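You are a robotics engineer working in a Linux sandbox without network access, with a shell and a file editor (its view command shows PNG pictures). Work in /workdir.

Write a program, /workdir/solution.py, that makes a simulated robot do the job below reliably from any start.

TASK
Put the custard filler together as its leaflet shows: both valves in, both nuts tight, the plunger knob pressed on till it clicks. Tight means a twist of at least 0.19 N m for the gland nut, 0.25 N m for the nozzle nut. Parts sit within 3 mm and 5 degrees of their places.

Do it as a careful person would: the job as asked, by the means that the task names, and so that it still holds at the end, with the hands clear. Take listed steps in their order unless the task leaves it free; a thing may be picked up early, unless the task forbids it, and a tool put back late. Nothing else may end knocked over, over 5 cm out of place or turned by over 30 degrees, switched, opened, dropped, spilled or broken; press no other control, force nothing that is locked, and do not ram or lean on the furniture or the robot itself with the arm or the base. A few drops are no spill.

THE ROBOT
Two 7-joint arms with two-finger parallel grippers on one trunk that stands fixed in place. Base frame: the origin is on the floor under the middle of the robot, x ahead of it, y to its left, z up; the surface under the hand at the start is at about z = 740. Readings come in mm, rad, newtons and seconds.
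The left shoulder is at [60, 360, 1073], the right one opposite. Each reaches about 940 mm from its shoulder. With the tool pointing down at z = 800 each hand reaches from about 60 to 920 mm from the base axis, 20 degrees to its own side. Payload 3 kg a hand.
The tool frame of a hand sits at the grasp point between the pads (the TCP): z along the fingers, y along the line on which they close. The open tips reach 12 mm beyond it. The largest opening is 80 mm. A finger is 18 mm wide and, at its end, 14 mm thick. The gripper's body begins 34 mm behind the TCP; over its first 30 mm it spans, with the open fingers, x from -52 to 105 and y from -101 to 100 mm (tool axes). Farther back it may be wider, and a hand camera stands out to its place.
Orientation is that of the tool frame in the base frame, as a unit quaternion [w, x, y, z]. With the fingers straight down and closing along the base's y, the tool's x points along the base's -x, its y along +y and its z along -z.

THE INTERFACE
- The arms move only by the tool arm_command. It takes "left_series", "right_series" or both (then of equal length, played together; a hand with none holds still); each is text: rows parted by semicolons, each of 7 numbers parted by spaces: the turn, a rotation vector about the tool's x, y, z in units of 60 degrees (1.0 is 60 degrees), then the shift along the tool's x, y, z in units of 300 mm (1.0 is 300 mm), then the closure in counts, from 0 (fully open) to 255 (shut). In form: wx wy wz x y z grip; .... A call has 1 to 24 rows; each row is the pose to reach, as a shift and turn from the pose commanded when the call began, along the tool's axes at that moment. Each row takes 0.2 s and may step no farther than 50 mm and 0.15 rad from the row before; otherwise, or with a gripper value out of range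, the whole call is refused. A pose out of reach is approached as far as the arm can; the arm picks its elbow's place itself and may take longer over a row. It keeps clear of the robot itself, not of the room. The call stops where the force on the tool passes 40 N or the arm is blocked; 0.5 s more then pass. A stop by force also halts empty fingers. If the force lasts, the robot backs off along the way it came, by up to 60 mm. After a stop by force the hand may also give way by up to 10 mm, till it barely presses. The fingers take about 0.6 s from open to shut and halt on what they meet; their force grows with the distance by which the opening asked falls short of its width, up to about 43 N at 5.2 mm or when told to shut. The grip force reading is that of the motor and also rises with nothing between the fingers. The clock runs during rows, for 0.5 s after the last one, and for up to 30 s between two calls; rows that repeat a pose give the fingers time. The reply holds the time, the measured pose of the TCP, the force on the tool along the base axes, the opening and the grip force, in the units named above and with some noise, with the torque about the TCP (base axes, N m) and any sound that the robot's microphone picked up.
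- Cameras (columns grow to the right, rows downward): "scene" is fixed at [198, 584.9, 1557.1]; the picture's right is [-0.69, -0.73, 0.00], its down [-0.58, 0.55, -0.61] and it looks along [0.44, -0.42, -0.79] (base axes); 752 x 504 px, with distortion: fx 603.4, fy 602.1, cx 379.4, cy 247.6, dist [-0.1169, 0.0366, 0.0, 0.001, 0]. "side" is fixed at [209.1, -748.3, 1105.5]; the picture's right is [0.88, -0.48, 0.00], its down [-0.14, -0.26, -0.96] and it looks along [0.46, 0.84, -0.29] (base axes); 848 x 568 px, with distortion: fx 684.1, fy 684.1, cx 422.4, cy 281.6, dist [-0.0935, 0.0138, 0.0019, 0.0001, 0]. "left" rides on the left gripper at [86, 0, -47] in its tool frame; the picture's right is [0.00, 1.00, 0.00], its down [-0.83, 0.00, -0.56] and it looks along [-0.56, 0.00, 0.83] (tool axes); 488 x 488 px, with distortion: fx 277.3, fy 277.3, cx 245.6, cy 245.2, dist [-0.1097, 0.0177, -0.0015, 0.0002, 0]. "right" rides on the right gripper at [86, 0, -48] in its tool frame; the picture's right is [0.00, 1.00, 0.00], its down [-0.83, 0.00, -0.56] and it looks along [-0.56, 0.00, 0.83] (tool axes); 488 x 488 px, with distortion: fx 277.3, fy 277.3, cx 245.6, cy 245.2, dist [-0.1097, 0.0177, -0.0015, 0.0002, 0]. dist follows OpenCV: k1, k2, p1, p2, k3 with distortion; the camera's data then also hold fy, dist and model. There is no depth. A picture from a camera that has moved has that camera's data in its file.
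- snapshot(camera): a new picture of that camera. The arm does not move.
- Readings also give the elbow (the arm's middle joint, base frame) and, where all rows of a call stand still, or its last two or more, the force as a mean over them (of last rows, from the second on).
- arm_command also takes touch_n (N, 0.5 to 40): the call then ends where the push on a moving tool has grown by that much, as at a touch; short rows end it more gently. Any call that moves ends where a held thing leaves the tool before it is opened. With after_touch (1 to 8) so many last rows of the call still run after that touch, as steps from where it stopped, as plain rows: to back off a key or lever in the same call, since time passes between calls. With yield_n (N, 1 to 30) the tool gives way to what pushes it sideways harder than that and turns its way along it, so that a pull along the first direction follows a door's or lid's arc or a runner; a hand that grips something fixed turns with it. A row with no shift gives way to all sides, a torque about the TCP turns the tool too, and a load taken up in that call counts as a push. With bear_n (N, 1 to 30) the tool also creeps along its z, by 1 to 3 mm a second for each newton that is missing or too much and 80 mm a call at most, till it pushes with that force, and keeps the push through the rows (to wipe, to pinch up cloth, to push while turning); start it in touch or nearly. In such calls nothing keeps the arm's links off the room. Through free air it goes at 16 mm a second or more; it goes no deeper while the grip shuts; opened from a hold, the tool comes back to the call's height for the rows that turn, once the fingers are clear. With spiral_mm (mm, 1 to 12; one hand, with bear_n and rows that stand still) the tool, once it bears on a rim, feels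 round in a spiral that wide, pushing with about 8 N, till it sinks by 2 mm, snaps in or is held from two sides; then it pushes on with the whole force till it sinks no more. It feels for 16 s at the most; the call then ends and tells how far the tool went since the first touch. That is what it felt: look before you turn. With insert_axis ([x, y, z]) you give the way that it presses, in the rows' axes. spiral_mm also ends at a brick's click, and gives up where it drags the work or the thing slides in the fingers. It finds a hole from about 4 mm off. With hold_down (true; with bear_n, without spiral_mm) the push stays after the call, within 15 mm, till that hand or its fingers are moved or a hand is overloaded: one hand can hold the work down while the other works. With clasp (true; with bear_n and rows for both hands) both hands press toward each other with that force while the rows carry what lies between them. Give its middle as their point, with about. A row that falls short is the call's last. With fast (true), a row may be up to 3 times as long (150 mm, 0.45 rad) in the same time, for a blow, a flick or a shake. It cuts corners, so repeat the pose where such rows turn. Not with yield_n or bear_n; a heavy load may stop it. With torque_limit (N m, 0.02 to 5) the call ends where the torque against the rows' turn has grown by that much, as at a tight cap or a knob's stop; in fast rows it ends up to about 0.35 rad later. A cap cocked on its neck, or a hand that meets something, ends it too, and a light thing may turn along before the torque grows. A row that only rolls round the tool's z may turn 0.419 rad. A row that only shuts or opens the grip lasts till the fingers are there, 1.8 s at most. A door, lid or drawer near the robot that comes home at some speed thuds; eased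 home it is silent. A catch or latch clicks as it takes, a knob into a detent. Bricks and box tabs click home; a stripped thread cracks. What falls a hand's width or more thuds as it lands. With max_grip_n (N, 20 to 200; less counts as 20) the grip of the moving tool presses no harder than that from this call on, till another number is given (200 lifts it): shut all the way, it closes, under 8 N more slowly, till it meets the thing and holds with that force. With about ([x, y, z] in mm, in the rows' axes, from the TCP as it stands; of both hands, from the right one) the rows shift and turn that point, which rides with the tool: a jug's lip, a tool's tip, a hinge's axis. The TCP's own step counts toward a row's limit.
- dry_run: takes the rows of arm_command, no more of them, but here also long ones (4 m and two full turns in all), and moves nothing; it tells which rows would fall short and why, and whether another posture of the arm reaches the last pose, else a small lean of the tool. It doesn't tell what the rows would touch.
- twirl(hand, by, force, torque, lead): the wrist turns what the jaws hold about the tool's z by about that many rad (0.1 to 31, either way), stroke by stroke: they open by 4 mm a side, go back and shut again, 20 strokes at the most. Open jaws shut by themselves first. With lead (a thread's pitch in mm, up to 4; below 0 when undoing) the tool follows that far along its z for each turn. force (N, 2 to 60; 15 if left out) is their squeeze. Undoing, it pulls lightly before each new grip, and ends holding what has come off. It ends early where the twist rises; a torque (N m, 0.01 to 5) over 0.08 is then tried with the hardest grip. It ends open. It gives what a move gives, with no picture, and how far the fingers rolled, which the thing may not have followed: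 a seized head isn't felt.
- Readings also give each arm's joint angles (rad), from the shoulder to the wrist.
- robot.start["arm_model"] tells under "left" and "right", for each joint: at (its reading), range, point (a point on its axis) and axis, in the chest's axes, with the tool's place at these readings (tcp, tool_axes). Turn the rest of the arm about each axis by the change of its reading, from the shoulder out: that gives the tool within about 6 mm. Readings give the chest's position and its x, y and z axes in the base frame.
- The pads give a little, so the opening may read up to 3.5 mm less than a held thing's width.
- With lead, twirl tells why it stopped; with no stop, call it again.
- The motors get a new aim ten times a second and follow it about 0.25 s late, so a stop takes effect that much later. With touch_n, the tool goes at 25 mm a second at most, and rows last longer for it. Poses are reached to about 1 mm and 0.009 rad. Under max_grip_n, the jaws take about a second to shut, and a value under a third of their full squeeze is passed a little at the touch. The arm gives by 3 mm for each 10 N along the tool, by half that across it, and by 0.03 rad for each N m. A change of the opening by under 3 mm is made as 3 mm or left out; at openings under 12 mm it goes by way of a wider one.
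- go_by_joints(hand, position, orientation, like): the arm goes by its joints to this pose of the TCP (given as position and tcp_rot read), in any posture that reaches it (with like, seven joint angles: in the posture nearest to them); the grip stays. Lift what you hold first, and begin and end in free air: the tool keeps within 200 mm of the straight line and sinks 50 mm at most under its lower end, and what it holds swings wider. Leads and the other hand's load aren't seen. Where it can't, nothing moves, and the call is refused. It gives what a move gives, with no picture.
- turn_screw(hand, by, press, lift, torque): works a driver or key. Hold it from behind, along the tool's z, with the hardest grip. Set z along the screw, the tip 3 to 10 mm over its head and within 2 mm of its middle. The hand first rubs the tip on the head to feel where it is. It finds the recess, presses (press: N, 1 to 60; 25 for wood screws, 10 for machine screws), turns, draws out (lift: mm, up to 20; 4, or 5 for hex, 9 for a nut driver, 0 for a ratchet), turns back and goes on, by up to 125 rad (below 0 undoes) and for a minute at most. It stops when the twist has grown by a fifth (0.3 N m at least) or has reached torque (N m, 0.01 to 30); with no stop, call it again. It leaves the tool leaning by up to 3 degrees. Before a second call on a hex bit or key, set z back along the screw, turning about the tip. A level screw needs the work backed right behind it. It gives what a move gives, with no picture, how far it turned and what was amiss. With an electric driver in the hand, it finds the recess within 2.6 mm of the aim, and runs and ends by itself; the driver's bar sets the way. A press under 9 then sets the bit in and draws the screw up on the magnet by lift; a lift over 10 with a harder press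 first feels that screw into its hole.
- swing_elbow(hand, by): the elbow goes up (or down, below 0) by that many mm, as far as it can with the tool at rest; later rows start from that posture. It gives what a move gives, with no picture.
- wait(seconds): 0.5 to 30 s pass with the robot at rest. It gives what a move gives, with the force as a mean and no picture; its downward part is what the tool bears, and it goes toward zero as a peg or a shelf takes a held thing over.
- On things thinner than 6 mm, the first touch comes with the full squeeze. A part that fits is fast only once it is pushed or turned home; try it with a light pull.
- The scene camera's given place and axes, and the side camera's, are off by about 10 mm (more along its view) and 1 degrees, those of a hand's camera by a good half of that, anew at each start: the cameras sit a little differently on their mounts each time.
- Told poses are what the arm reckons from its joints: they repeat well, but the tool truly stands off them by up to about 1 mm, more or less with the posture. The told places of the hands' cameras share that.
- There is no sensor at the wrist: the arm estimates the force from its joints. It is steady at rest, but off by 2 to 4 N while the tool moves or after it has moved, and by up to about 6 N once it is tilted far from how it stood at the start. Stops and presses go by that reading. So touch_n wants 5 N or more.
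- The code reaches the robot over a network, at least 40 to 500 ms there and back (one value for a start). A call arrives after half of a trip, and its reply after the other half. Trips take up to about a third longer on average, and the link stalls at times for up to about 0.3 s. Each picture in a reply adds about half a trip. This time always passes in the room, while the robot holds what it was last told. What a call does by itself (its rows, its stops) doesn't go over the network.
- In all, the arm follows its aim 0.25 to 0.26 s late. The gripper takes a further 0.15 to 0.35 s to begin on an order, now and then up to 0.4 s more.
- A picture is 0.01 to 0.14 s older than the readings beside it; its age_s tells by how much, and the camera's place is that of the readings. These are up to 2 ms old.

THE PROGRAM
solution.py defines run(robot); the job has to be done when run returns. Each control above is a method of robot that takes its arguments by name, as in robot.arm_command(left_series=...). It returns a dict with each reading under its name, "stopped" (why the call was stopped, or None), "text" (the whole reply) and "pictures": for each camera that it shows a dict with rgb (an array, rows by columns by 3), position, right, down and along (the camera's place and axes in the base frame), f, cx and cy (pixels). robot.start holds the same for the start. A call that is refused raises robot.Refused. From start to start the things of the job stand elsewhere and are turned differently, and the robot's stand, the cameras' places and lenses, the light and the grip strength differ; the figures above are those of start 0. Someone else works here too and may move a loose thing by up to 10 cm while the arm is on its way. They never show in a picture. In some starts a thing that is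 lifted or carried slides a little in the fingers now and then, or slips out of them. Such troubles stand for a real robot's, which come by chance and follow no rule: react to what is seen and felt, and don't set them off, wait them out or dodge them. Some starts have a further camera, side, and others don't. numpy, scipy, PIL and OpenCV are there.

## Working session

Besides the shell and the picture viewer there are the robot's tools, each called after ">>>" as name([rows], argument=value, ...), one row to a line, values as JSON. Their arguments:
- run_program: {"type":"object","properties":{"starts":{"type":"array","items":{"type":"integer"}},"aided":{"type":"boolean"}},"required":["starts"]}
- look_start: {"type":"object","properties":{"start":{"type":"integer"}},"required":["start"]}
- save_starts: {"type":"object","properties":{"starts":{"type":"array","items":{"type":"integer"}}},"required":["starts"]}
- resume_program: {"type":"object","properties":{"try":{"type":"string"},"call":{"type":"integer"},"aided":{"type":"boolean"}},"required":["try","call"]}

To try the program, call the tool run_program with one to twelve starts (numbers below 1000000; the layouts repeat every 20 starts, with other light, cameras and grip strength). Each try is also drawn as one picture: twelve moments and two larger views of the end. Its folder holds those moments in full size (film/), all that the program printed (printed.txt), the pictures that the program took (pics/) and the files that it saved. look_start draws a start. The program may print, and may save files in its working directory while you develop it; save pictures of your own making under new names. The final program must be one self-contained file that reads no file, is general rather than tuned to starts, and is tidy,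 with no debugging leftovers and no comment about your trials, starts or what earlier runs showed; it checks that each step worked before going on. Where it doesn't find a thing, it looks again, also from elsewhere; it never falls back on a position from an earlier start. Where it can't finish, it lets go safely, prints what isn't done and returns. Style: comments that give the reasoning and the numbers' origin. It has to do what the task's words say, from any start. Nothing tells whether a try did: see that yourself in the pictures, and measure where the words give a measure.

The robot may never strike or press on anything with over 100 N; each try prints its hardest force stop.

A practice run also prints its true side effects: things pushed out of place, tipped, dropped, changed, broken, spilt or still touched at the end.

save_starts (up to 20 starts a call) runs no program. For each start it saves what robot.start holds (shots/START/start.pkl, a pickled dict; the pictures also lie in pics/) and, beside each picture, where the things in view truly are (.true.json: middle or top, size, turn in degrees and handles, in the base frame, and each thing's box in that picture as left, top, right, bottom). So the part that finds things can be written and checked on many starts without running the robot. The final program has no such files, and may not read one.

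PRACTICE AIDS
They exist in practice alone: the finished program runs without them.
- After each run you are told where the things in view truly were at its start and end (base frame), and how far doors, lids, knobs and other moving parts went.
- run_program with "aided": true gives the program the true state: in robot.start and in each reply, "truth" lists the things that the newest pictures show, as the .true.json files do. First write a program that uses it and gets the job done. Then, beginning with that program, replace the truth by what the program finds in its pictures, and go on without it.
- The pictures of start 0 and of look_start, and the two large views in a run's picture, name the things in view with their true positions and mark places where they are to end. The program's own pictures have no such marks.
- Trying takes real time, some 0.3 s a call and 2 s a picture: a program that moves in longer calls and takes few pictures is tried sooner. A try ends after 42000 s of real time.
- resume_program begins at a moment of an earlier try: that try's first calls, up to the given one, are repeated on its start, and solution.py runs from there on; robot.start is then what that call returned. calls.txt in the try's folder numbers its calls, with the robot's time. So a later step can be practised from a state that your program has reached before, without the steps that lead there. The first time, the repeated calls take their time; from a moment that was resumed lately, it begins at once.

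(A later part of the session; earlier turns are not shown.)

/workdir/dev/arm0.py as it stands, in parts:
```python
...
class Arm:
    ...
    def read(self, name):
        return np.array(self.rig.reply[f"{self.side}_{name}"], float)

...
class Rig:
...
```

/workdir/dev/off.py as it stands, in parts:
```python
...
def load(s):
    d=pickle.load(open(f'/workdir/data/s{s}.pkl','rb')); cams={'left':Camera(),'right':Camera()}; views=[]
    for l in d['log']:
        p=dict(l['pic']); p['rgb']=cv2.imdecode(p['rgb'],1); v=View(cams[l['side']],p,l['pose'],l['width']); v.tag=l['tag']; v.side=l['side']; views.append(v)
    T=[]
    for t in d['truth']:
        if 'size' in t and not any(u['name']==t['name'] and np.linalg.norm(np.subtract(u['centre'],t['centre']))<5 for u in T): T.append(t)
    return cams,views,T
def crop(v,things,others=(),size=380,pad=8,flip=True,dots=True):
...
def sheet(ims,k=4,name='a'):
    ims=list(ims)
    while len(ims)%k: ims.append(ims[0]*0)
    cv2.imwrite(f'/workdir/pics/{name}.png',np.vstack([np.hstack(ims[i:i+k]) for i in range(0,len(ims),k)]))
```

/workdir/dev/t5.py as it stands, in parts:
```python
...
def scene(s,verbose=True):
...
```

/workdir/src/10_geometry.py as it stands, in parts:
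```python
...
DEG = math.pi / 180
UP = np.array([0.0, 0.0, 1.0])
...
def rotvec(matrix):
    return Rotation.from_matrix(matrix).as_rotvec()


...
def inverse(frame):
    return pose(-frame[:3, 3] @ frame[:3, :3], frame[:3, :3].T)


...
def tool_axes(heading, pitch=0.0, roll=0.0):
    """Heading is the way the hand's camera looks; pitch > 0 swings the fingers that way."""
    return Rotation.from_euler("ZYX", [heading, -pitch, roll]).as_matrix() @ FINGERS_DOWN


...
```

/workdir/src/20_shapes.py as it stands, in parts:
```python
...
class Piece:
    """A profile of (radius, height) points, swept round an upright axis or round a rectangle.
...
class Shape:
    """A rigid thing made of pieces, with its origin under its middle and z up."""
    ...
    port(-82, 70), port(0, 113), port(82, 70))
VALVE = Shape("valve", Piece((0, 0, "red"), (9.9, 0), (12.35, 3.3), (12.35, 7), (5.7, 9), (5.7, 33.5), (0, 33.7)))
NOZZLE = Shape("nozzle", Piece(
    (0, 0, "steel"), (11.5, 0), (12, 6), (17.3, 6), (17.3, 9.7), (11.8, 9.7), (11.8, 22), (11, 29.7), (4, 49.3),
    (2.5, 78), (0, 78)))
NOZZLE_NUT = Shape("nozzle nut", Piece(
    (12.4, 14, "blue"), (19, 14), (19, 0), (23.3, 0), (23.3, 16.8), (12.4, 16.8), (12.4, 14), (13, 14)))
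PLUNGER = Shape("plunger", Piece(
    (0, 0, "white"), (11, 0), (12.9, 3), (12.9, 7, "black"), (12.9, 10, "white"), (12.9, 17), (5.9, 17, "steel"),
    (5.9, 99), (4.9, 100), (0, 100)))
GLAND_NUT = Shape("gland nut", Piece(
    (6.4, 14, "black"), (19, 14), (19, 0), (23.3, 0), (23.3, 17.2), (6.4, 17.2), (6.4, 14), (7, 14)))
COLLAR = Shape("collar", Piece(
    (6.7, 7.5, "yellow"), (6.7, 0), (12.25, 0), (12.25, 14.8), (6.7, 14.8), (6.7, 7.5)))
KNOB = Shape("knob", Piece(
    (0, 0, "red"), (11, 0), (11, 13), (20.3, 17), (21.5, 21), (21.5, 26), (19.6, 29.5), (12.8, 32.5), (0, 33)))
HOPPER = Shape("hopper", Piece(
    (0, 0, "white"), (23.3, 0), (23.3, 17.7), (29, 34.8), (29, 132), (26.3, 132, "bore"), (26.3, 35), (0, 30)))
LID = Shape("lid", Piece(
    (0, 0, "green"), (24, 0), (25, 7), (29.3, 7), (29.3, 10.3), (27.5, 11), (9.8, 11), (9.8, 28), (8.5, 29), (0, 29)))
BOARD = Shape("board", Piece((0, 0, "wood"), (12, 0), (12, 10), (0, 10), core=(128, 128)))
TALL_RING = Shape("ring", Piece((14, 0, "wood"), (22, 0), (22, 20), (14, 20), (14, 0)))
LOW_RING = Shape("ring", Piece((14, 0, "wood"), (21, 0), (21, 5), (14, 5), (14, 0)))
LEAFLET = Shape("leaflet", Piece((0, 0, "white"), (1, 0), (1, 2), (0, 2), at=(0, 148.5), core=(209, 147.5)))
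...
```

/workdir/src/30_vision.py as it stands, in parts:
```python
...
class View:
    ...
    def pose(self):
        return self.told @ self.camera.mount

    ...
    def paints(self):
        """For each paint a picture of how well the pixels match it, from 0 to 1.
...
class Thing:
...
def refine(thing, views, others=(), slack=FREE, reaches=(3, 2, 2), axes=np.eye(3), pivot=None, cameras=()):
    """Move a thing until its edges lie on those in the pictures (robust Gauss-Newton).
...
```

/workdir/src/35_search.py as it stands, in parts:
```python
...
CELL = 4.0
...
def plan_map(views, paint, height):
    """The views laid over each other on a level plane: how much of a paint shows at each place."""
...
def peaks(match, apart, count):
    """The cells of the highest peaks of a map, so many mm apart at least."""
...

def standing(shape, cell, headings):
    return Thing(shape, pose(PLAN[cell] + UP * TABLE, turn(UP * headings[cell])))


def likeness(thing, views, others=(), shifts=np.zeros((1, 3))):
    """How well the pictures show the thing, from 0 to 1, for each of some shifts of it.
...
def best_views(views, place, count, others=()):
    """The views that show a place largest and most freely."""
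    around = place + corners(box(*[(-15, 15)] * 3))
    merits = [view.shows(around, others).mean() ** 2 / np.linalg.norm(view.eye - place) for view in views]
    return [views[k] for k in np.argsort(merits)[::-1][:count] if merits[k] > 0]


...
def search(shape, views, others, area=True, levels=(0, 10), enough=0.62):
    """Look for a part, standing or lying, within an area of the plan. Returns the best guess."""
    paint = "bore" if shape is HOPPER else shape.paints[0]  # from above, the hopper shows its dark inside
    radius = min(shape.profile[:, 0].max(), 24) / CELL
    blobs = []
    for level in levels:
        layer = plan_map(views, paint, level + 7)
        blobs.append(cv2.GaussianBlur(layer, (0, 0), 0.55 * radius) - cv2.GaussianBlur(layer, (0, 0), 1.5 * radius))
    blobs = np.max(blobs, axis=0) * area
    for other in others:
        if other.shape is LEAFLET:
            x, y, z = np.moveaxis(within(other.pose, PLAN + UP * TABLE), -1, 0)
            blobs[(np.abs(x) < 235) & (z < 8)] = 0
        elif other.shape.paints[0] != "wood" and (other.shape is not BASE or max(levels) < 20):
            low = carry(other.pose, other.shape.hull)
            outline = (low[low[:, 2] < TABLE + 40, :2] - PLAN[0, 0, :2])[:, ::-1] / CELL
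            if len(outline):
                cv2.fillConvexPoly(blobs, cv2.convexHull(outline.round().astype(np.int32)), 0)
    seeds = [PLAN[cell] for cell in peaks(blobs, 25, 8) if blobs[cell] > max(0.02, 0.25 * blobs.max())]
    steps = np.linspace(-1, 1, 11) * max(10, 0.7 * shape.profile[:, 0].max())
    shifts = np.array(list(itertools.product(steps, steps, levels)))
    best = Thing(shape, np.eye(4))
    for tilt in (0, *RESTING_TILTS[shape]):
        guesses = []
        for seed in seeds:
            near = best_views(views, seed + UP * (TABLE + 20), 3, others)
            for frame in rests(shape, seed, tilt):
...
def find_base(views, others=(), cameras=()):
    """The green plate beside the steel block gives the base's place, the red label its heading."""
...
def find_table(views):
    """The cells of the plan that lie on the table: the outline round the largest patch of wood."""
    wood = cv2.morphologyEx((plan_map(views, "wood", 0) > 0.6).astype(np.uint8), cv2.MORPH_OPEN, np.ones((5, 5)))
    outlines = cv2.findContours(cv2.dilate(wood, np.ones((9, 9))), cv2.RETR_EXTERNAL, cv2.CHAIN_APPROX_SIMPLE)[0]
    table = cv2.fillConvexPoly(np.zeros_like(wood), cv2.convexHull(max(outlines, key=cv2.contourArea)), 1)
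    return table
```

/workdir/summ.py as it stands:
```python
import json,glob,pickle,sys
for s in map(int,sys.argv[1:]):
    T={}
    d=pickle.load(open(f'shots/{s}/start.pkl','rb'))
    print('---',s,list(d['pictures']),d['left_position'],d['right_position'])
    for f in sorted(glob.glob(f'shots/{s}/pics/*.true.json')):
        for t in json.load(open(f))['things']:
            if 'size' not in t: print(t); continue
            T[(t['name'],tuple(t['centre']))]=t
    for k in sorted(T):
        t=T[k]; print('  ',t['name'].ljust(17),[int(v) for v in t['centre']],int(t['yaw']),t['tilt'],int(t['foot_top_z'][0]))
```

```bash
cd /workdir; cat dev/off.py dev/t5.py dev/arm0.py dev/e20.py
```

```text
import glob,pickle,time,sys
for f in sorted(glob.glob('/workdir/src/[0-4]*.py')): exec(compile(open(f).read(),f,'exec'))
np.set_printoptions(suppress=True,precision=2,linewidth=200)
cv2.setNumThreads(1)
NAMES={'poppet valve':VALVE,'pump plunger':PLUNGER,'dose collar':COLLAR,'filling nozzle':NOZZLE,'custard hopper':HOPPER,'hopper lid':LID,'gland nut':GLAND_NUT,'plunger knob':KNOB,'nozzle nut':NOZZLE_NUT,'filler pump base':BASE}
def load(s):
    d=pickle.load(open(f'/workdir/data/s{s}.pkl','rb')); cams={'left':Camera(),'right':Camera()}; views=[]
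    for l in d['log']:
        p=dict(l['pic']); p['rgb']=cv2.imdecode(p['rgb'],1); v=View(cams[l['side']],p,l['pose'],l['width']); v.tag=l['tag']; v.side=l['side']; views.append(v)
    T=[]
    for t in d['truth']:
        if 'size' in t and not any(u['name']==t['name'] and np.linalg.norm(np.subtract(u['centre'],t['centre']))<5 for u in T): T.append(t)
    return cams,views,T
def crop(v,things,others=(),size=380,pad=8,flip=True,dots=True):
    E=[v.edges(t,[o for o in others if o is not t]) for t in things]
    uv=np.vstack([e[1] for e in E]) if E else np.zeros((0,2))
    if not len(uv): return np.zeros((size,size,3),np.uint8)
    o=(uv.min(0)+uv.max(0))/2; half=max(np.ptp(uv,axis=0).max()/2+pad,20); k=size/2/half
    A=np.array([[-k,0,size/2+k*o[0]],[0,-k,size/2+k*o[1]]]); im=cv2.warpAffine(v.rgb[:,:,::-1].copy(),A,(size,size),flags=cv2.INTER_CUBIC)
    if dots:
      for p,w in zip(np.c_[uv,np.ones(len(uv))]@A.T,np.concatenate([e[3] for e in E])): cv2.circle(im,(int(p[0]*16),int(p[1]*16)),12,(255,255,0) if w>.6 else (255,0,255),-1,cv2.LINE_AA,4)
    return im
def sheet(ims,k=4,name='a'):
    ims=list(ims)
    while len(ims)%k: ims.append(ims[0]*0)
    cv2.imwrite(f'/workdir/pics/{name}.png',np.vstack([np.hstack(ims[i:i+k]) for i in range(0,len(ims),k)]))
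exec(open('/workdir/dev/off.py').read())
def scene(s,verbose=True):
    cams,views,T=load(s); t0=time.process_time(); out=[]
    def report(th,key):
        c=[t for t in T if (NAMES.get(t['name']) is th.shape) or (th.shape.name in t['name'] and th.shape in(BOARD,LEAFLET))]
        tilt=math.degrees(math.acos(np.clip(th.axis[2],-1,1)))
        if not c: out.append(f'{key} ?{th.match:.2f}'); return
        mid=th.middle if th.shape is not LEAFLET else th.pose[:3,3]+np.cross(UP,th.pose[:3,0])*96
        t=min(c,key=lambda t:np.linalg.norm(mid-t['centre'])); k=2 if th.shape in(BOARD,LEAFLET) else 3; e=np.linalg.norm((mid-t['centre'])[:k]); dt=0 if k==2 else abs(tilt-t['tilt'])
        if th.shape is COLLAR: dt=min(dt,abs(180-tilt-t['tilt']))
        out.append(f"{key} {th.match:.2f}/{e:.1f}"+(f"/{dt:.0f}d" if dt>3 else '')+('!!!' if e>4 or dt>8 else ''))
    base=find_base(views,(),list(cams.values())); things=[base]; report(base,'base')
    things.append(find_leaflet(views,things)); report(things[-1],'leaf')
    bs=find_boards(views,things); things+=bs
    0 and out.append(str([(int(r.shape.height),within(pose(b.pose[:3,3]),r.middle)[:2].round(-1).astype(int).tolist()) for b,r in (bs[:2],bs[2:])]).replace(' ',''))
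    table=find_table(views)
    t1=time.process_time()
    for sh in (LID,KNOB,NOZZLE_NUT,COLLAR,VALVE,VALVE,HOPPER,GLAND_NUT,PLUNGER,NOZZLE):
        th=search(sh,views,things,table); report(th,sh.name[:3] if sh is not NOZZLE_NUT else 'nut'); things.append(th)
    print(s,' '.join(out),'t %.0f+%.0f'%(t1-t0,time.process_time()-t1),flush=True)
    return views,things,T
if __name__=='__main__':
    for s in map(int,sys.argv[1:]): scene(s)


class Kinematics:
    def __init__(self, model, chest):
        self.zero = np.array(model["at"])
        self.limits = np.array(model["range"])
        self.points = carry(chest, model["point"])
        self.axes = unit(model["axis"]) @ chest[:3, :3].T
        self.tool = chest @ pose(model["tcp"], np.array(model["tool_axes"]).T)

    def forward(self, joints):
        n = len(joints)
        axes, place = np.tile(np.eye(3), (n, 1, 1)), np.zeros((n, 3))
        points, hinges = [], []
        for point, axis, angle in zip(self.points, self.axes, (joints - self.zero).T):
            points.append(place + axes @ point)
            hinges.append(axes @ axis)
            axes = axes @ turn(angle[:, None] * axis)
            place = points[-1] - axes @ point
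        return place + axes @ self.tool[:3, 3], axes @ self.tool[:3, :3], np.stack(points, 1), np.stack(hinges, 1)


class Arm:
    def __init__(self, rig, side):
        self.rig, self.side, self.grip = rig, side, 0
        self.sign = 1 if side == 'left' else -1
        s = rig.robot.start
        self.kin = Kinematics(s['arm_model'][side], pose(s['chest position'], np.array(s['chest axes']).T))
        self.shoulder = self.kin.points[0]

    def read(self, name):
        return np.array(self.rig.reply[f"{self.side}_{name}"], float)

    @property
    def pose(self):
        return pose(self.read('position'), Rotation.from_quat(np.roll(self.read('tcp_rot'), -1)).as_matrix())

    def play(self, steps, **options):
        rows = (np.r_[rotvec(s[:3, :3]) / (60 * DEG), s[:3, 3] / 300] for s in steps)
        text = "; ".join(" ".join(f"{v:.5f}" for v in row) + f" {self.grip}" for row in rows)
        self.rig.reply = self.rig.robot.arm_command(**{self.side + "_series": text}, **options)
        return self.rig.reply['stopped']

    def angles(self, frame):
        a = tool_angles(frame)
        d = frame[:3, 3] - self.shoulder
        mid = math.atan2(d[1], d[0]) - self.sign * 45 * DEG
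        a[0] = mid + wrap(a[0] - mid)
        return a

    def line(self, a, b, step=45, astep=0.13):
        ea, eb = self.angles(a), self.angles(b)
        n = max(1, math.ceil(max(np.linalg.norm(b[:3, 3] - a[:3, 3]) / step, np.linalg.norm(eb - ea) / astep)))
        return [pose(a[:3, 3] + t * (b[:3, 3] - a[:3, 3]), tool_axes(*(ea + t * (eb - ea)))) for t in np.arange(1, n + 1) / n]

    def go(self, goal, **options):
        path = self.line(self.pose, goal)
        while path:
            back = inverse(self.pose)
            stop = self.play([back @ f for f in path[:22]] + [back @ path[:22][-1]] * (2 if len(path) <= 22 else 0), **options)
            if stop: return stop
            path = self.line(self.pose, goal) if len(path) > 22 else []


class Rig:
    def __init__(self, robot):
        self.robot, self.reply = robot, robot.start
        self.arms = [Arm(self, s) for s in ('left', 'right')]

CAMP = np.array([86., 0, -47.]); CAMA = unit([-0.563, 0, 0.826])
def cam_at(c, heading, pitch):
    R = tool_axes(heading * DEG, pitch * DEG); return pose(np.asarray(c, float) - R @ CAMP, R)
def cam_on(at, dist, heading, pitch):
    R = tool_axes(heading * DEG, pitch * DEG); return pose(np.asarray(at, float) - R @ CAMA * dist - R @ CAMP, R)
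import pickle
np.set_printoptions(suppress=True,precision=2,linewidth=200)
def run(robot):
    rig=Rig(robot); log=[]; truth={}
    def note(r):
        for t in r.get('truth',[]):
            truth[(t['name'],tuple(t['centre']))]=t
    note(robot.start)
    def shot(A,tag,goal):
        st=A.go(goal); r=robot.snapshot(camera=A.side); note(r)
        0 and print(A.side,tag,goal[:3,3],'err',A.pose[:3,3]-goal[:3,3],round(np.linalg.norm(rotvec(A.pose[:3,:3].T@goal[:3,:3])),3),A.read('joint angles'),st)
        p=dict(r['pictures'][A.side]); p['rgb']=cv2.imencode('.png',p['rgb'])[1]
        log.append(dict(tag=tag,side=A.side,pose=A.pose,q=A.read('joint angles'),width=float(A.read('width')),pic=p))
    L,R=rig.arms
    R.go(cam_at([450,-420,1130],30,-10))
    for A in (L,R):
        s=A.sign
        for x,y,h,p in ((560,500,-90,-25),(720,400,-150,-25),(600,280,-90,-25),(690,90,-130,-25),(480,100,-40,-20),(480,330,0,-10)):
            shot(A,'survey',cam_at([x,y*s,1100],h*s,p))
        b=[t for k,t in truth.items() if 'base' in k[0]][0]; c=np.array(b['centre'],float)
        d=c-A.shoulder; az=math.degrees(math.atan2(d[1],d[0]))
        for h,p,dist in ((40,0,240),(-30,5,240),(-160,-25,230)):
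            shot(A,'base',cam_on(c,dist,az+h*s,p))
        A.go(cam_at([450,420*s,1130],-30*s,-10))
    pickle.dump(dict(log=log,truth=list(truth.values()),model=robot.start['arm_model']),open('survey.pkl','wb'))
```

```bash
cd /workdir; python - <<'E'
s=open('src/20_shapes.py').read()
a=s.index('VALVE = '); b=s.index('BOARD = ')
new='''VALVE = Shape("valve", Piece(
    (0, 0, "red"), (9.9, 0), (12.35, 2.5), (12.35, 6.8), (5.75, 8.6), (5.75, 32.8), (4.8, 33.8), (0, 33.8)))
NOZZLE = Shape("nozzle", Piece(
    (0, 0, "steel"), (11.5, 0), (12, 6.8), (17.5, 6.8), (17.5, 9.4), (11.7, 9.4), (11.7, 25), (9.9, 32), (4.3, 48),
    (2.7, 77.8), (0, 77.8)))
NOZZLE_NUT = Shape("nozzle nut", Piece(
    (12.3, 14, "blue"), (19, 14), (19, 0), (23.2, 0), (23.2, 16.7), (12.3, 16.7), (12.3, 14), (13, 14)))
PLUNGER = Shape("plunger", Piece(
    (0, 0, "white"), (11, 0), (12.9, 3), (12.9, 8.2, "black"), (12.9, 11.9, "white"), (12.9, 18.3),
    (5.85, 18.3, "steel"), (5.85, 99), (4.9, 99.9), (0, 99.9)))
GLAND_NUT = Shape("gland nut", Piece(
    (6.3, 14, "black"), (19, 14), (19, 0), (23.1, 0), (23.1, 17), (6.3, 17), (6.3, 14), (7, 14)))
COLLAR = Shape("collar", Piece(
    (6.4, 7.5, "yellow"), (6.4, 0), (12.3, 0), (12.3, 14.9), (6.4, 14.9), (6.4, 7.5)))
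KNOB = Shape("knob", Piece(
    (0, 0, "red"), (11.1, 0), (11.1, 13), (20.1, 16.5), (21.55, 21), (21.55, 25), (20.2, 29), (13.4, 32), (0, 33)))
HOPPER = Shape("hopper", Piece(
    (0, 0, "white"), (23.4, 0), (23.4, 18.9), (28.9, 32.8), (28.9, 132), (26.1, 132, "bore"), (26.1, 35), (0, 30)))
LID = Shape("lid", Piece(
    (0, 0, "green"), (23, 0), (23.5, 7.6), (29.45, 7.6), (29.45, 10.2), (27.5, 11), (9.65, 11), (9.65, 27.6),
    (8.5, 28.5), (0, 28.5)))
'''
open('src/20_shapes.py','w').write(s[:a]+new+s[b:])
E
export OPENBLAS_NUM_THREADS=1; (python dev/t5.py $(seq 100 109) > /tmp/a.txt &  python dev/t5.py $(seq 110 119) > /tmp/b.txt; wait); cat /tmp/a.txt /tmp/b.txt
```

```text
100 base 0.83/0.8 leaf 0.78/1.9 lid 0.80/0.4 kno 0.86/0.4 nut 0.90/0.6 col 0.87/1.0 val 0.81/0.3 val 0.75/0.5 hop 0.80/0.6 gla 0.77/1.0 plu 0.60/0.3 noz 0.64/0.7 t 6+17
101 base 0.82/1.6 leaf 0.71/1.5 lid 0.85/1.7 kno 0.82/2.0 nut 0.87/2.5 col 0.82/2.2 val 0.78/1.6 val 0.77/1.5 hop 0.77/1.5 gla 0.63/1.9 plu 0.79/1.7 noz 0.56/2.0 t 6+17
102 base 0.82/0.8 leaf 0.80/1.3 lid 0.71/0.5/4d kno 0.84/0.8 nut 0.88/1.0 col 0.75/0.3 val 0.76/0.3 val 0.77/0.7 hop 0.43/1256.4/87d!!! gla 0.74/1.1 plu 0.59/0.9 noz 0.62/0.9 t 6+18
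103 base 0.81/0.7 leaf 0.79/1.9 lid 0.85/0.5 kno 0.83/0.5 nut 0.86/0.9 col 0.84/1.0 val 0.79/1.0 val 0.75/0.8 hop 0.81/0.7 gla 0.77/0.7 plu 0.64/0.6 noz 0.62/1.2 t 6+12
104 base 0.81/1.4 leaf 0.76/2.4 lid 0.84/1.0 kno 0.79/1.5 nut 0.89/1.2 col 0.82/1.3 val 0.77/1.7 val 0.75/0.8 hop 0.78/1.3 gla 0.69/0.6 plu 0.61/0.2 noz 0.63/0.7 t 6+16
105 base 0.79/0.3 leaf 0.80/1.2 lid 0.83/0.5 kno 0.79/0.4 nut 0.86/0.5 col 0.84/0.7 val 0.78/0.8 val 0.72/1.0 hop 0.78/0.9 gla 0.59/1.3 plu 0.72/0.9 noz 0.62/0.3 t 6+8
106 base 0.79/0.8 leaf 0.78/2.0 lid 0.81/2.1 kno 0.84/1.1 nut 0.89/0.7 col 0.84/1.4 val 0.75/0.3 val 0.75/0.5 hop 0.73/1.0 gla 0.74/1.1 plu 0.66/1.1 noz 0.57/1.0 t 6+15
107 base 0.79/1.7 leaf 0.75/2.6 lid 0.86/0.8 kno 0.85/2.3 nut 0.88/2.4 col 0.83/0.6 val 0.76/0.9 val 0.76/1.9 hop 0.80/0.9 gla 0.81/2.0 plu 0.57/0.9 noz 0.58/2.6 t 6+22
108 base 0.80/1.1 leaf 0.76/2.3 lid 0.84/0.8 kno 0.81/1.1 nut 0.86/1.3 col 0.81/1.8 val 0.75/1.3 val 0.73/1.2 hop 0.78/1.1 gla 0.71/1.7 plu 0.61/2.8 noz 0.57/1.1 t 6+22
109 base 0.78/1.4 leaf 0.75/0.1 lid 0.83/1.5 kno 0.82/0.8/3d nut 0.87/0.9 col 0.78/1.2 val 0.79/1.6 val 0.76/0.8 hop 0.45/1207.2/89d!!! gla 0.78/1.6 plu 0.73/1.0 noz 0.54/1.0 t 6+26
110 base 0.80/1.3 leaf 0.75/1.6 lid 0.85/1.0 kno 0.83/1.0 nut 0.85/1.2 col 0.85/1.5 val 0.78/1.0 val 0.74/1.1 hop 0.75/1.5 gla 0.75/1.2 plu 0.69/1.0 noz 0.55/1.3 t 6+16
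111 base 0.79/1.0 leaf 0.78/2.6 lid 0.84/0.5 kno 0.81/1.1 nut 0.86/1.2 col 0.82/1.3 val 0.74/1.6 val 0.72/1.1 hop 0.89/0.6 gla 0.66/0.6 plu 0.69/1.9 noz 0.62/1.6 t 6+17
112 base 0.82/1.0 leaf 0.72/1.7 lid 0.85/0.2 kno 0.83/0.5 nut 0.86/0.6 col 0.84/1.2 val 0.77/0.5 val 0.76/1.0 hop 0.76/0.8 gla 0.73/1.0 plu 0.50/1.6 noz 0.58/0.9 t 5+20
113 base 0.80/1.1 leaf 0.74/2.8 lid 0.81/0.8 kno 0.84/1.3 nut 0.87/1.9 col 0.83/1.2 val 0.74/1.0 val 0.69/0.7 hop 0.79/1.2 gla 0.78/1.1 plu 0.65/0.8 noz 0.55/1.5 t 6+10
114 base 0.81/1.6 leaf 0.73/2.4 lid 0.67/1.2 kno 0.84/1.5 nut 0.86/2.1 col 0.89/1.6 val 0.80/0.7 val 0.70/1.0 hop 0.77/1.6 gla 0.77/1.2 plu 0.69/1.2 noz 0.60/1.7 t 6+17
115 base 0.81/1.1 leaf 0.78/1.6 lid 0.77/1.2 kno 0.84/0.8 nut 0.87/0.9 col 0.83/1.7 val 0.78/0.9 val 0.77/0.8 hop 0.48/839.2/89d!!! gla 0.72/1.2 plu 0.72/0.9 noz 0.59/1.6 t 6+21
116 base 0.81/1.2 leaf ?0.70 lid 0.85/0.5 kno 0.79/0.3 nut 0.84/0.8 col 0.82/0.7 val 0.78/0.6 val 0.78/0.1 hop 0.77/0.5 gla 0.77/0.9 plu 0.73/1.4 noz 0.56/0.9 t 5+22
117 base 0.82/1.1 leaf 0.79/2.8 lid 0.86/0.9 kno 0.83/0.6 nut 0.85/1.2 col 0.85/1.1 val 0.77/0.4 val 0.74/0.2 hop 0.27/725.3/18d!!! gla 0.69/0.9 plu 0.65/0.8 noz 0.39/641.9/106d!!! t 6+16
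118 base 0.83/1.5 leaf 0.74/1.6 lid 0.87/0.9 kno 0.85/1.4 nut 0.89/1.6 col 0.85/2.1 val 0.82/1.1 val 0.79/1.4 hop 0.85/1.1 gla 0.71/1.6 plu 0.70/1.4 noz 0.58/1.2 t 6+21
119 base 0.82/0.9 leaf 0.82/1.7 lid 0.88/0.8 kno 0.81/1.1 nut 0.86/1.4 col 0.79/1.9 val 0.75/0.5 val 0.74/0.8 hop 0.82/0.6 gla 0.68/1.0 plu 0.59/0.2 noz 0.59/1.2 t 6+22
```

```bash
cd /workdir; export OPENBLAS_NUM_THREADS=1; cat > dev/t8.py <<'E'
exec(open('/workdir/dev/off.py').read())
ims=[]
for s in (102,109,115,117):
    cams,views,T=load(s)
    base=find_base(views,(),list(cams.values()))
    t=[t for t in T if t['name']=='custard hopper'][0]; c=np.array(t['centre'],float)
    th=Thing(HOPPER,pose(c-UP*66)); near=best_views(views,c,6); refine(th,near); print(s,c,likeness(th,near))
    table=find_table(views)
    i,j=int((c[0]-240)/4),int((c[1]+840)/4); print('table',table[i,j])
    row=[]
    for paint,h in (('bore',17),('bore',70),('bore',140),('white',70)):
        m=plan_map(views,paint,h); m=np.pad(m,40)[i:i+80,j:j+80]
        ims.append(cv2.resize(np.dstack([m]*3)*255,(240,240)).astype(np.uint8))
    ims.append(crop(near[0],[th],size=240))
sheet(ims,5)
E
python dev/t8.py
```

```text
102 [613. 361. 816.] [0.76]
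table 1
109 [736. 455. 816.] [0.75]
table 1
115 [699. 307. 816.] [0.71]
table 1
117 [661. 323. 816.] [0.8]
table 1
```

View /workdir/pics/a.png

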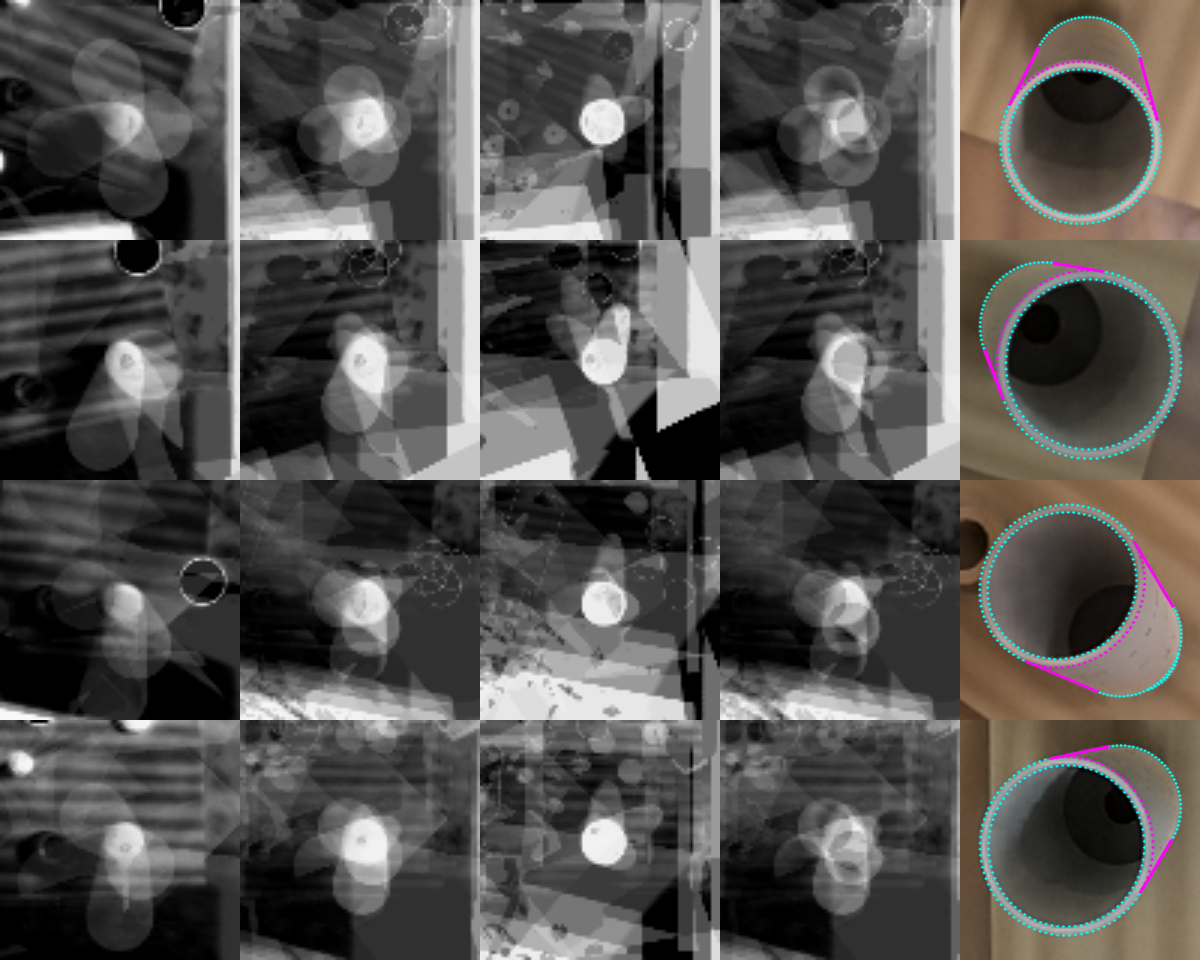

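```bash
cd /workdir; export OPENBLAS_NUM_THREADS=1; python - <<'E'
s=open('src/35_search.py').read()
old=s[s.index('    paint = "bore" if shape is HOPPER'):s.index('    blobs = np.max(blobs, axis=0) * area')]
new='''    radius = min(shape.profile[:, 0].max(), 24) / CELL
    layers = [plan_map(views, shape.paints[0], level + 7) for level in levels]
    if shape is HOPPER:  # from above, it shows mostly its dark inside
        layers.append((plan_map(views, "bore", levels[0] + 75) + plan_map(views, "bore", levels[0] + 135)) / 2)
    blobs = [cv2.GaussianBlur(k, (0, 0), 0.55 * radius) - cv2.GaussianBlur(k, (0, 0), 1.5 * radius) for k in layers]
'''
open('src/35_search.py','w').write(s.replace(old,new))
E
(python dev/t5.py $(seq 100 109) > /tmp/a.txt &  python dev/t5.py $(seq 110 119) > /tmp/b.txt; wait); cat /tmp/a.txt /tmp/b.txt | sed 's/.*hop/hop/'; grep -c '!!!' /tmp/a.txt /tmp/b.txt; python summ.py 1 2 9 12 16 | head -90
```

```text
hop 0.80/0.6 gla 0.77/1.0 plu 0.60/0.3 noz 0.64/0.7 t 6+17
hop 0.77/1.5 gla 0.63/1.9 plu 0.79/1.7 noz 0.56/2.0 t 6+19
hop 0.76/0.6 gla 0.74/1.1 plu 0.59/0.9 noz 0.62/0.9 t 6+15
hop 0.81/0.7 gla 0.77/0.7 plu 0.64/0.6 noz 0.62/1.2 t 6+12
hop 0.78/1.3 gla 0.69/0.6 plu 0.61/0.2 noz 0.63/0.7 t 6+15
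hop 0.78/0.9 gla 0.59/1.3 plu 0.72/0.9 noz 0.62/0.3 t 6+9
hop 0.73/1.0 gla 0.74/1.1 plu 0.66/1.1 noz 0.57/1.0 t 6+16
hop 0.80/0.9 gla 0.81/2.0 plu 0.57/0.9 noz 0.58/2.6 t 6+21
hop 0.78/1.1 gla 0.71/1.7 plu 0.61/2.8 noz 0.57/1.1 t 6+21
hop 0.75/0.8 gla 0.78/1.6 plu 0.73/1.0 noz 0.54/1.0 t 6+19
hop 0.75/1.5 gla 0.75/1.2 plu 0.69/1.0 noz 0.55/1.3 t 6+15
hop 0.89/0.6 gla 0.66/0.6 plu 0.69/1.9 noz 0.62/1.6 t 6+18
hop 0.76/0.8 gla 0.73/1.0 plu 0.50/1.6 noz 0.58/0.9 t 6+23
hop 0.79/1.2 gla 0.78/1.1 plu 0.65/0.8 noz 0.55/1.5 t 6+11
hop 0.77/1.6 gla 0.77/1.2 plu 0.69/1.2 noz 0.60/1.7 t 5+16
hop 0.71/0.7 gla 0.72/1.2 plu 0.72/0.9 noz 0.59/1.6 t 6+16
hop 0.77/0.5 gla 0.77/0.9 plu 0.73/1.4 noz 0.56/0.9 t 6+22
hop 0.79/0.4 gla 0.69/0.9 plu 0.65/0.8 noz 0.39/641.9/106d!!! t 6+11
hop 0.85/1.1 gla 0.71/1.6 plu 0.70/1.4 noz 0.58/1.2 t 6+20
hop 0.82/0.6 gla 0.68/1.0 plu 0.59/0.2 noz 0.59/1.2 t 6+22
/tmp/a.txt:0
/tmp/b.txt:1
--- 1 ['scene', 'right', 'left', 'side'] [581.0, 216.5, 1088.3] [531.0, -273.6, 1067.7]
   custard hopper    [739, 342, 816] -91 0 750
   dose collar       [617, -251, 757] -121 0 750
   filler pump base  [762, 29, 796] -16 0 740
   filling nozzle    [706, -266, 789] -167 0 750
   gland nut         [500, 309, 748] -54 0 740
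   hopper board      [673, 314, 755] -91 0 740
   hopper lid        [558, 388, 764] -8 0 750
   nozzle board      [693, -334, 747] -93 0 740
   nozzle nut        [657, -411, 758] -38 0 750
   plunger knob      [748, -395, 766] -178 0 750
   poppet valve      [737, 432, 767] -152 0 750
   poppet valve      [760, -311, 767] 80 0 750
   pump plunger      [871, 232, 750] 84 95 728
--- 2 ['scene', 'right', 'left', 'side'] [534.8, 168.2, 1071.2] [485.1, -248.4, 1071.0]
   custard hopper    [613, 361, 816] 128 0 750
   dose collar       [397, -382, 753] 89 90 740
   filler leaflet    [870, 173, 873] -84 0 740
   filler pump base  [500, -28, 796] 160 0 740
   filling nozzle    [554, -265, 789] -52 0 750
   gland nut         [666, 179, 748] 118 0 740
   hopper board      [532, 308, 755] -108 0 740
   hopper lid        [459, 443, 764] -174 0 750
   nozzle board      [555, -330, 747] -90 0 740
   nozzle nut        [499, -393, 758] 23 0 750
   plunger knob      [630, -360, 766] -90 0 750
   poppet valve      [495, -260, 767] -90 0 750
   poppet valve      [587, 89, 750] 166 104 731
   pump plunger      [446, 222, 800] 157 0 750
--- 9 ['scene', 'right', 'left', 'side'] [640.1, 280.3, 1031.4] [636.4, -208.9, 1069.2]
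   custard hopper    [736, 455, 816] -69 0 750
   dose collar       [606, -214, 757] 9 0 750
   filler pump base  [763, 87, 796] -16 0 740
   filling nozzle    [769, -173, 789] -95 0 750
   gland nut         [558, 98, 748] -155 0 740
   hopper board      [691, 379, 755] -78 0 740
   hopper lid        [590, 474, 764] -132 0 750
   nozzle board      [692, -237, 747] -95 0 740
   nozzle nut        [662, -292, 758] -171 0 750
   plunger knob      [742, -239, 766] -20 0 750
   poppet valve      [659, -191, 767] 90 0 750
   poppet valve      [820, 243, 757] -41 0 740
   pump plunger      [755, 179, 761] 5 80 734
--- 12 ['scene', 'right', 'left', 'side'] [632.4, 185.8, 1099.1] [472.4, -278.4, 1008.9]
   custard hopper    [732, 310, 816] 69 0 750
   dose collar       [577, -177, 747] -90 0 740
   filler pump base  [793, -19, 796] -96 0 740
   filling nozzle    [697, -303, 789] -90 0 750
   gland nut         [589, 270, 758] -113 0 750
   hopper board      [724, 288, 755] -79 0 740
   hopper lid        [601, 133, 762] -1 22 736
   nozzle board      [755, -330, 747] -90 0 740
   nozzle nut        [724, -418, 758] 57 0 750
   plunger knob      [821, -340, 766] -100 0 750
   poppet valve      [695, -260, 767] -90 0 750
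   poppet valve      [885, 181, 767] 97 0 750
   pump plunger      [627, 489, 749] 4 97 725
--- 16 ['scene', 'right', 'left', 'side'] [535.6, 152.8, 1079.5] [515.3, -827.9, 1007.8]
   custard hopper    [780, 320, 816] -98 0 750
   dose collar       [583, -250, 747] -177 0 740
   filler pump base  [695, -6, 796] 165 0 740
   filling nozzle    [795, -299, 789] -158 0 750
   gland nut         [769, 431, 758] 95 0 750
   hopper board      [712, 300, 755] -98 0 740
   hopper lid        [664, 430, 764] 118 0 750
   nozzle nut        [745, -415, 758] -90 0 750
   plunger knob      [814, -384, 766] -142 0 750
   poppet valve      [674, 217, 767] -54 0 750
   poppet valve      [721, -320, 767] 75 0 750
   pump plunger      [563, 100, 750] -166 95 730
```

```bash
cd /workdir; export OPENBLAS_NUM_THREADS=1; cat > dev/t8.py <<'E'
exec(open('/workdir/dev/t5.py').read().split("if __name__")[0])
ims=[]
for s in (117,):
    views,things,T=scene(s)
    t=[t for t in T if t['name']=='filling nozzle'][0]; c=np.array(t['centre'],float)
    th=Thing(NOZZLE,pose(c-UP*39)); near=best_views(views,c,6,things[:-1]); refine(th,near,things[:-1]); print(s,c,likeness(th,near,things[:-1]))
    i,j=int((c[0]-240)/4),int((c[1]+840)/4)
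    for paint,h in (('steel',7),('steel',17),('steel',27),('steel',40)):
        m=plan_map(views,paint,h); m=np.pad(m,40)[i:i+80,j:j+80]
        ims.append(cv2.resize(np.dstack([m]*3)*255,(240,240)).astype(np.uint8))
    for v in near: ims.append(crop(v,[th],size=240,dots=False,pad=20))
    m=plan_map(views,'steel',17); radius=17.5/4
    b=cv2.GaussianBlur(m,(0,0),.55*radius)-cv2.GaussianBlur(m,(0,0),1.5*radius); b*=find_table(views)
    print(b[i-2:i+3,j-2:j+3].max(),[(PLAN[c][:2],round(float(b[c]),2)) for c in peaks(b,25,40)])
sheet(ims,5)
E
python dev/t8.py
```

```text
117 base 0.82/1.1 leaf 0.79/2.8 lid 0.86/0.9 kno 0.83/0.6 nut 0.85/1.2 col 0.85/1.1 val 0.77/0.4 val 0.74/0.2 hop 0.79/0.4 gla 0.69/0.9 plu 0.65/0.8 noz 0.39/641.9/106d!!! t 6+10
117 [ 590. -329.  789.] [0.62]
0.303454 [(array([824.,   0.]), 0.38), (array([1196., -484.]), 0.38), (array([1196., -412.]), 0.35), (array([1196., -208.]), 0.35), (array([1196., -180.]), 0.34), (array([1196., -384.]), 0.32), (array([1196., -336.]), 0.32), (array([1196., -272.]), 0.32), (array([1196., -300.]), 0.31), (array([1196., -244.]), 0.31), (array([1196., -152.]), 0.31), (array([1196., -456.]), 0.31), (array([ 588., -328.]), 0.3), (array([836.,  52.]), 0.3), (array([848.,  96.]), 0.3), (array([1196., -660.]), 0.3), (array([1196., -688.]), 0.3), (array([828.,  28.]), 0.3), (array([1196., -592.]), 0.28), (array([ 820., -568.]), 0.28), (array([1196., -512.]), 0.28), (array([1196., -124.]), 0.27), (array([1196., -548.]), 0.27), (array([ 660., -116.]), 0.27), (array([1196.,  -96.]), 0.27), (array([ 864., -600.]), 0.27), (array([1196., -632.]), 0.27), (array([1188., -360.]), 0.26), (array([920., 376.]), 0.26), (array([1196., -716.]), 0.25), (array([664.,  64.]), 0.25), (array([ 632., -608.]), 0.24), (array([848., -12.]), 0.24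), (array([652., -92.]), 0.24), (array([ 872., -664.]), 0.23), (array([656.,  40.]), 0.23), (array([876., -20.]), 0.23), (array([ 424., -716.]), 0.23), (array([864., 164.]), 0.23), (array([968., -40.]), 0.22)]
```

View /workdir/pics/a.png

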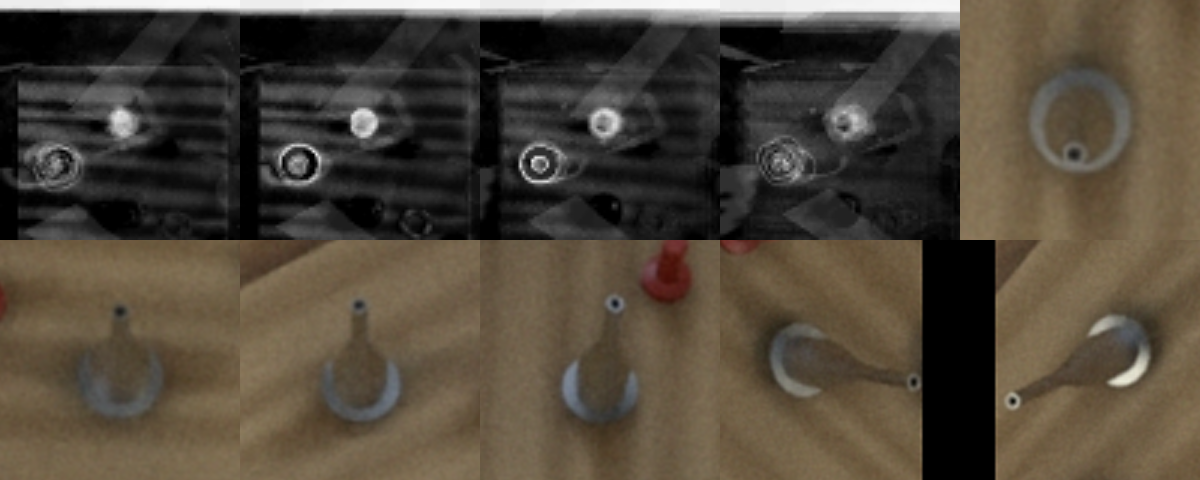

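```bash
cd /workdir; export OPENBLAS_NUM_THREADS=1; python - <<'E'
s=open('src/35_search.py').read()
s=s.replace('''    blobs = [cv2.GaussianBlur(k, (0, 0), 0.55 * radius) - cv2.GaussianBlur(k, (0, 0), 1.5 * radius) for k in layers]
    blobs = np.max(blobs, axis=0) * area
''','''    blobs = np.max([roundness(layer, 0.7 * radius) for layer in layers], axis=0) * area
''')
s=s.replace('''def standing(''','''def roundness(layer, size):
    """How far a map falls off to all sides of each cell, so that spots count and ridges do not."""
    smooth = cv2.GaussianBlur(layer, (0, 0), size)
    xx, xy, yy = (cv2.Sobel(smooth, -1, k, 2 - k, scale=size ** 2 / 4) for k in (2, 1, 0))
    return -(xx + yy) / 2 - np.hypot((xx - yy) / 2, xy)


def standing(''')
s=s.replace("max(0.02, 0.25 * blobs.max())","max(0.01, 0.2 * blobs.max())")
open('src/35_search.py','w').write(s)
E
(python dev/t5.py $(seq 100 109) > /tmp/a.txt &  python dev/t5.py $(seq 110 119) > /tmp/b.txt; wait); cat /tmp/a.txt /tmp/b.txt | grep '!!!'; cat /tmp/a.txt /tmp/b.txt | sed 's/.* t //' | tr '\n' ' '
cat > dev/e21.py <<'E'
np.set_printoptions(suppress=True,precision=2,linewidth=200)
def run(robot):
    rig=Rig(robot); L,R=rig.arms
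    def dry(A,frames):
        back=inverse(A.pose); steps=[back@f for f in frames]
        rows=(np.r_[rotvec(s[:3,:3])/(60*DEG),s[:3,3]/300] for s in steps)
        text="; ".join(" ".join(f"{v:.5f}" for v in row)+" 0" for row in rows)
        try:
            r=robot.dry_run(**{A.side+'_series':text}); print({k:v for k,v in r.items() if k not in('pictures',)})
        except robot.Refused as e: print('refused',e)
    dry(L,[pose((600,200,900),tool_axes(0,0))])
    dry(L,[pose((600,200,900),tool_axes(0,0)),pose((1000,200,900),tool_axes(0,0)),pose((600,200,900),tool_axes(0,0))])
    dry(L,[pose((600,200,900),tool_axes(h*DEG,0)) for h in (0,60,120,180,240)])
    dry(L,[pose((600,200,900),tool_axes(-h*DEG,0)) for h in (0,60,120,170,190,215)])
    dry(L,[pose((500,-150,1000),tool_axes(0,0))])
    dry(L,[pose((330,100,800),tool_axes(0,70*DEG))])
E
cat src/10_geometry.py dev/arm0.py dev/e21.py > solution.py
```

```text
100 base 0.83/0.8 leaf 0.78/1.9 lid 0.80/0.4 kno 0.86/0.5 nut 0.90/0.6 col 0.87/1.0 val 0.81/0.3 val 0.75/0.5 hop 0.80/0.6 gla 0.77/1.0 plu 0.40/945.0/97d!!! noz 0.64/0.7 t 6+16
105 base 0.79/0.3 leaf 0.80/1.2 lid 0.83/0.5 kno 0.79/0.4 nut 0.86/0.5 col 0.84/0.7 val 0.78/0.8 val 0.72/1.0 hop 0.78/0.9 gla 0.59/1366.4/91d!!! plu 0.72/0.9 noz 0.62/0.3 t 6+8
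109 base 0.78/1.4 leaf 0.75/0.1 lid 0.83/1.5 kno 0.82/0.8/3d nut 0.87/0.8 col 0.78/1.2 val 0.79/1.6 val 0.76/0.8 hop 0.45/1205.5/94d!!! gla 0.78/1.6 plu 0.73/1.0 noz 0.54/1.0 t 5+28
114 base 0.81/1.6 leaf 0.73/2.4 lid 0.67/1.3 kno 0.84/1.5 nut 0.86/2.1 col 0.89/1.6 val 0.80/0.7 val 0.70/1.0 hop 0.77/1.6 gla 0.77/1.2 plu 0.50/505.0/94d!!! noz 0.60/1.6 t 6+29
6+16 6+22 6+17 6+12 6+16 6+8 6+16 6+19 6+23 5+28 6+16 6+16 5+22 6+11 6+29 6+18 6+24 6+5 6+17 5+20 
```

>>> run_program(starts=[0])

```text
start 0: the program ran to its end; ended at 1 s after 6 calls; force stops 0; side effects: none; picture: runs/019_start0/film.png
truly, at the start (base frame, mm): filler pump base middle [613.0, 23.0, 796.0], turned 166.0 degrees; poppet valve middle [408.0, 196.0, 750.0], turned 77.0 degrees; poppet valve middle [621.0, -226.0, 767.0], turned -15.0 degrees; pump plunger middle [452.0, 414.0, 800.0], turned -7.0 degrees; dose collar middle [504.0, -94.0, 747.0], turned 71.0 degrees; filling nozzle middle [565.0, -236.0, 789.0], turned -12.0 degrees; custard hopper middle [593.0, 360.0, 816.0], turned 112.0 degrees; hopper lid middle [485.0, 302.0, 764.0], turned -79.0 degrees; gland nut middle [664.0, 473.0, 758.0], turned -165.0 degrees; plunger knob middle [684.0, -353.0, 766.0], turned 86.0 degrees; nozzle nut middle [595.0, -365.0, 758.0], turned -90.0 degrees; nozzle board middle [605.0, -280.0, 747.0], turned -90.0 degrees; hopper board middle [574.0, 340.0, 755.0], turned -80.0 degrees
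truly, at the end (base frame, mm): filler pump base middle [613.0, 23.0, 796.0], turned 166.0 degrees; poppet valve middle [408.0, 196.0, 750.0], turned 77.0 degrees; poppet valve middle [621.0, -226.0, 767.0], turned -15.0 degrees; pump plunger middle [452.0, 414.0, 800.0], turned -7.0 degrees; dose collar middle [504.0, -94.0, 747.0], turned 71.0 degrees; filling nozzle middle [565.0, -236.0, 789.0], turned -12.0 degrees; custard hopper middle [593.0, 360.0, 816.0], turned 112.0 degrees; hopper lid middle [485.0, 302.0, 764.0], turned -79.0 degrees; gland nut middle [664.0, 473.0, 758.0], turned -165.0 degrees; plunger knob middle [684.0, -353.0, 766.0], turned 86.0 degrees; nozzle nut middle [595.0, -365.0, 758.0], turned -90.0 degrees; nozzle board middle [605.0, -280.0, 747.0], turned -90.0 degrees; hopper board middle [574.0, 340.0, 755.0], turned -80.0 degrees
{'stopped': None, 'text': 'every row is in reach', 'every row is in reach': ''}
{'stopped': None, 'text': 'left hand would fall short: row 2, 3 (row 2: the arm is stretched; short by 150.0 mm and 0.0 rad; another posture of the arm reaches the last pose)', 'left hand would fall short': 'row 2, 3 (row 2: the arm is stretched; short by 150.0 mm and 0.0 rad; another posture of the arm reaches the last pose)'}
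{'stopped': None, 'text': 'left hand would fall short: row 4, 5 (row 4: joint 7 at its end (1 is at the shoulder); short by 0.0 mm and 0.576 rad; another posture of the arm reaches the last pose)', 'left hand would fall short': 'row 4, 5 (row 4: joint 7 at its end (1 is at the shoulder); short by 0.0 mm and 0.576 rad; another posture of the arm reaches the last pose)'}
{'stopped': None, 'text': 'left hand would fall short: row 5, 6 (row 5: joint 7 at its end (1 is at the shoulder); short by 0.0 mm and 0.384 rad; another posture of the arm reaches the last pose)', 'left hand would fall short': 'row 5, 6 (row 5: joint 7 at its end (1 is at the shoulder); short by 0.0 mm and 0.384 rad; another posture of the arm reaches the last pose)'}
{'stopped': None, 'text': 'left hand would fall short: row 1 (row 1: the arm would meet the other arm; short by 156.0 mm and 0.0 rad; no clear posture reaches the last pose from here)', 'left hand would fall short': 'row 1 (row 1: the arm would meet the other arm; short by 156.0 mm and 0.0 rad; no clear posture reaches the last pose from here)'}
{'stopped': None, 'text': 'every row is in reach', 'every row is in reach': ''}
```

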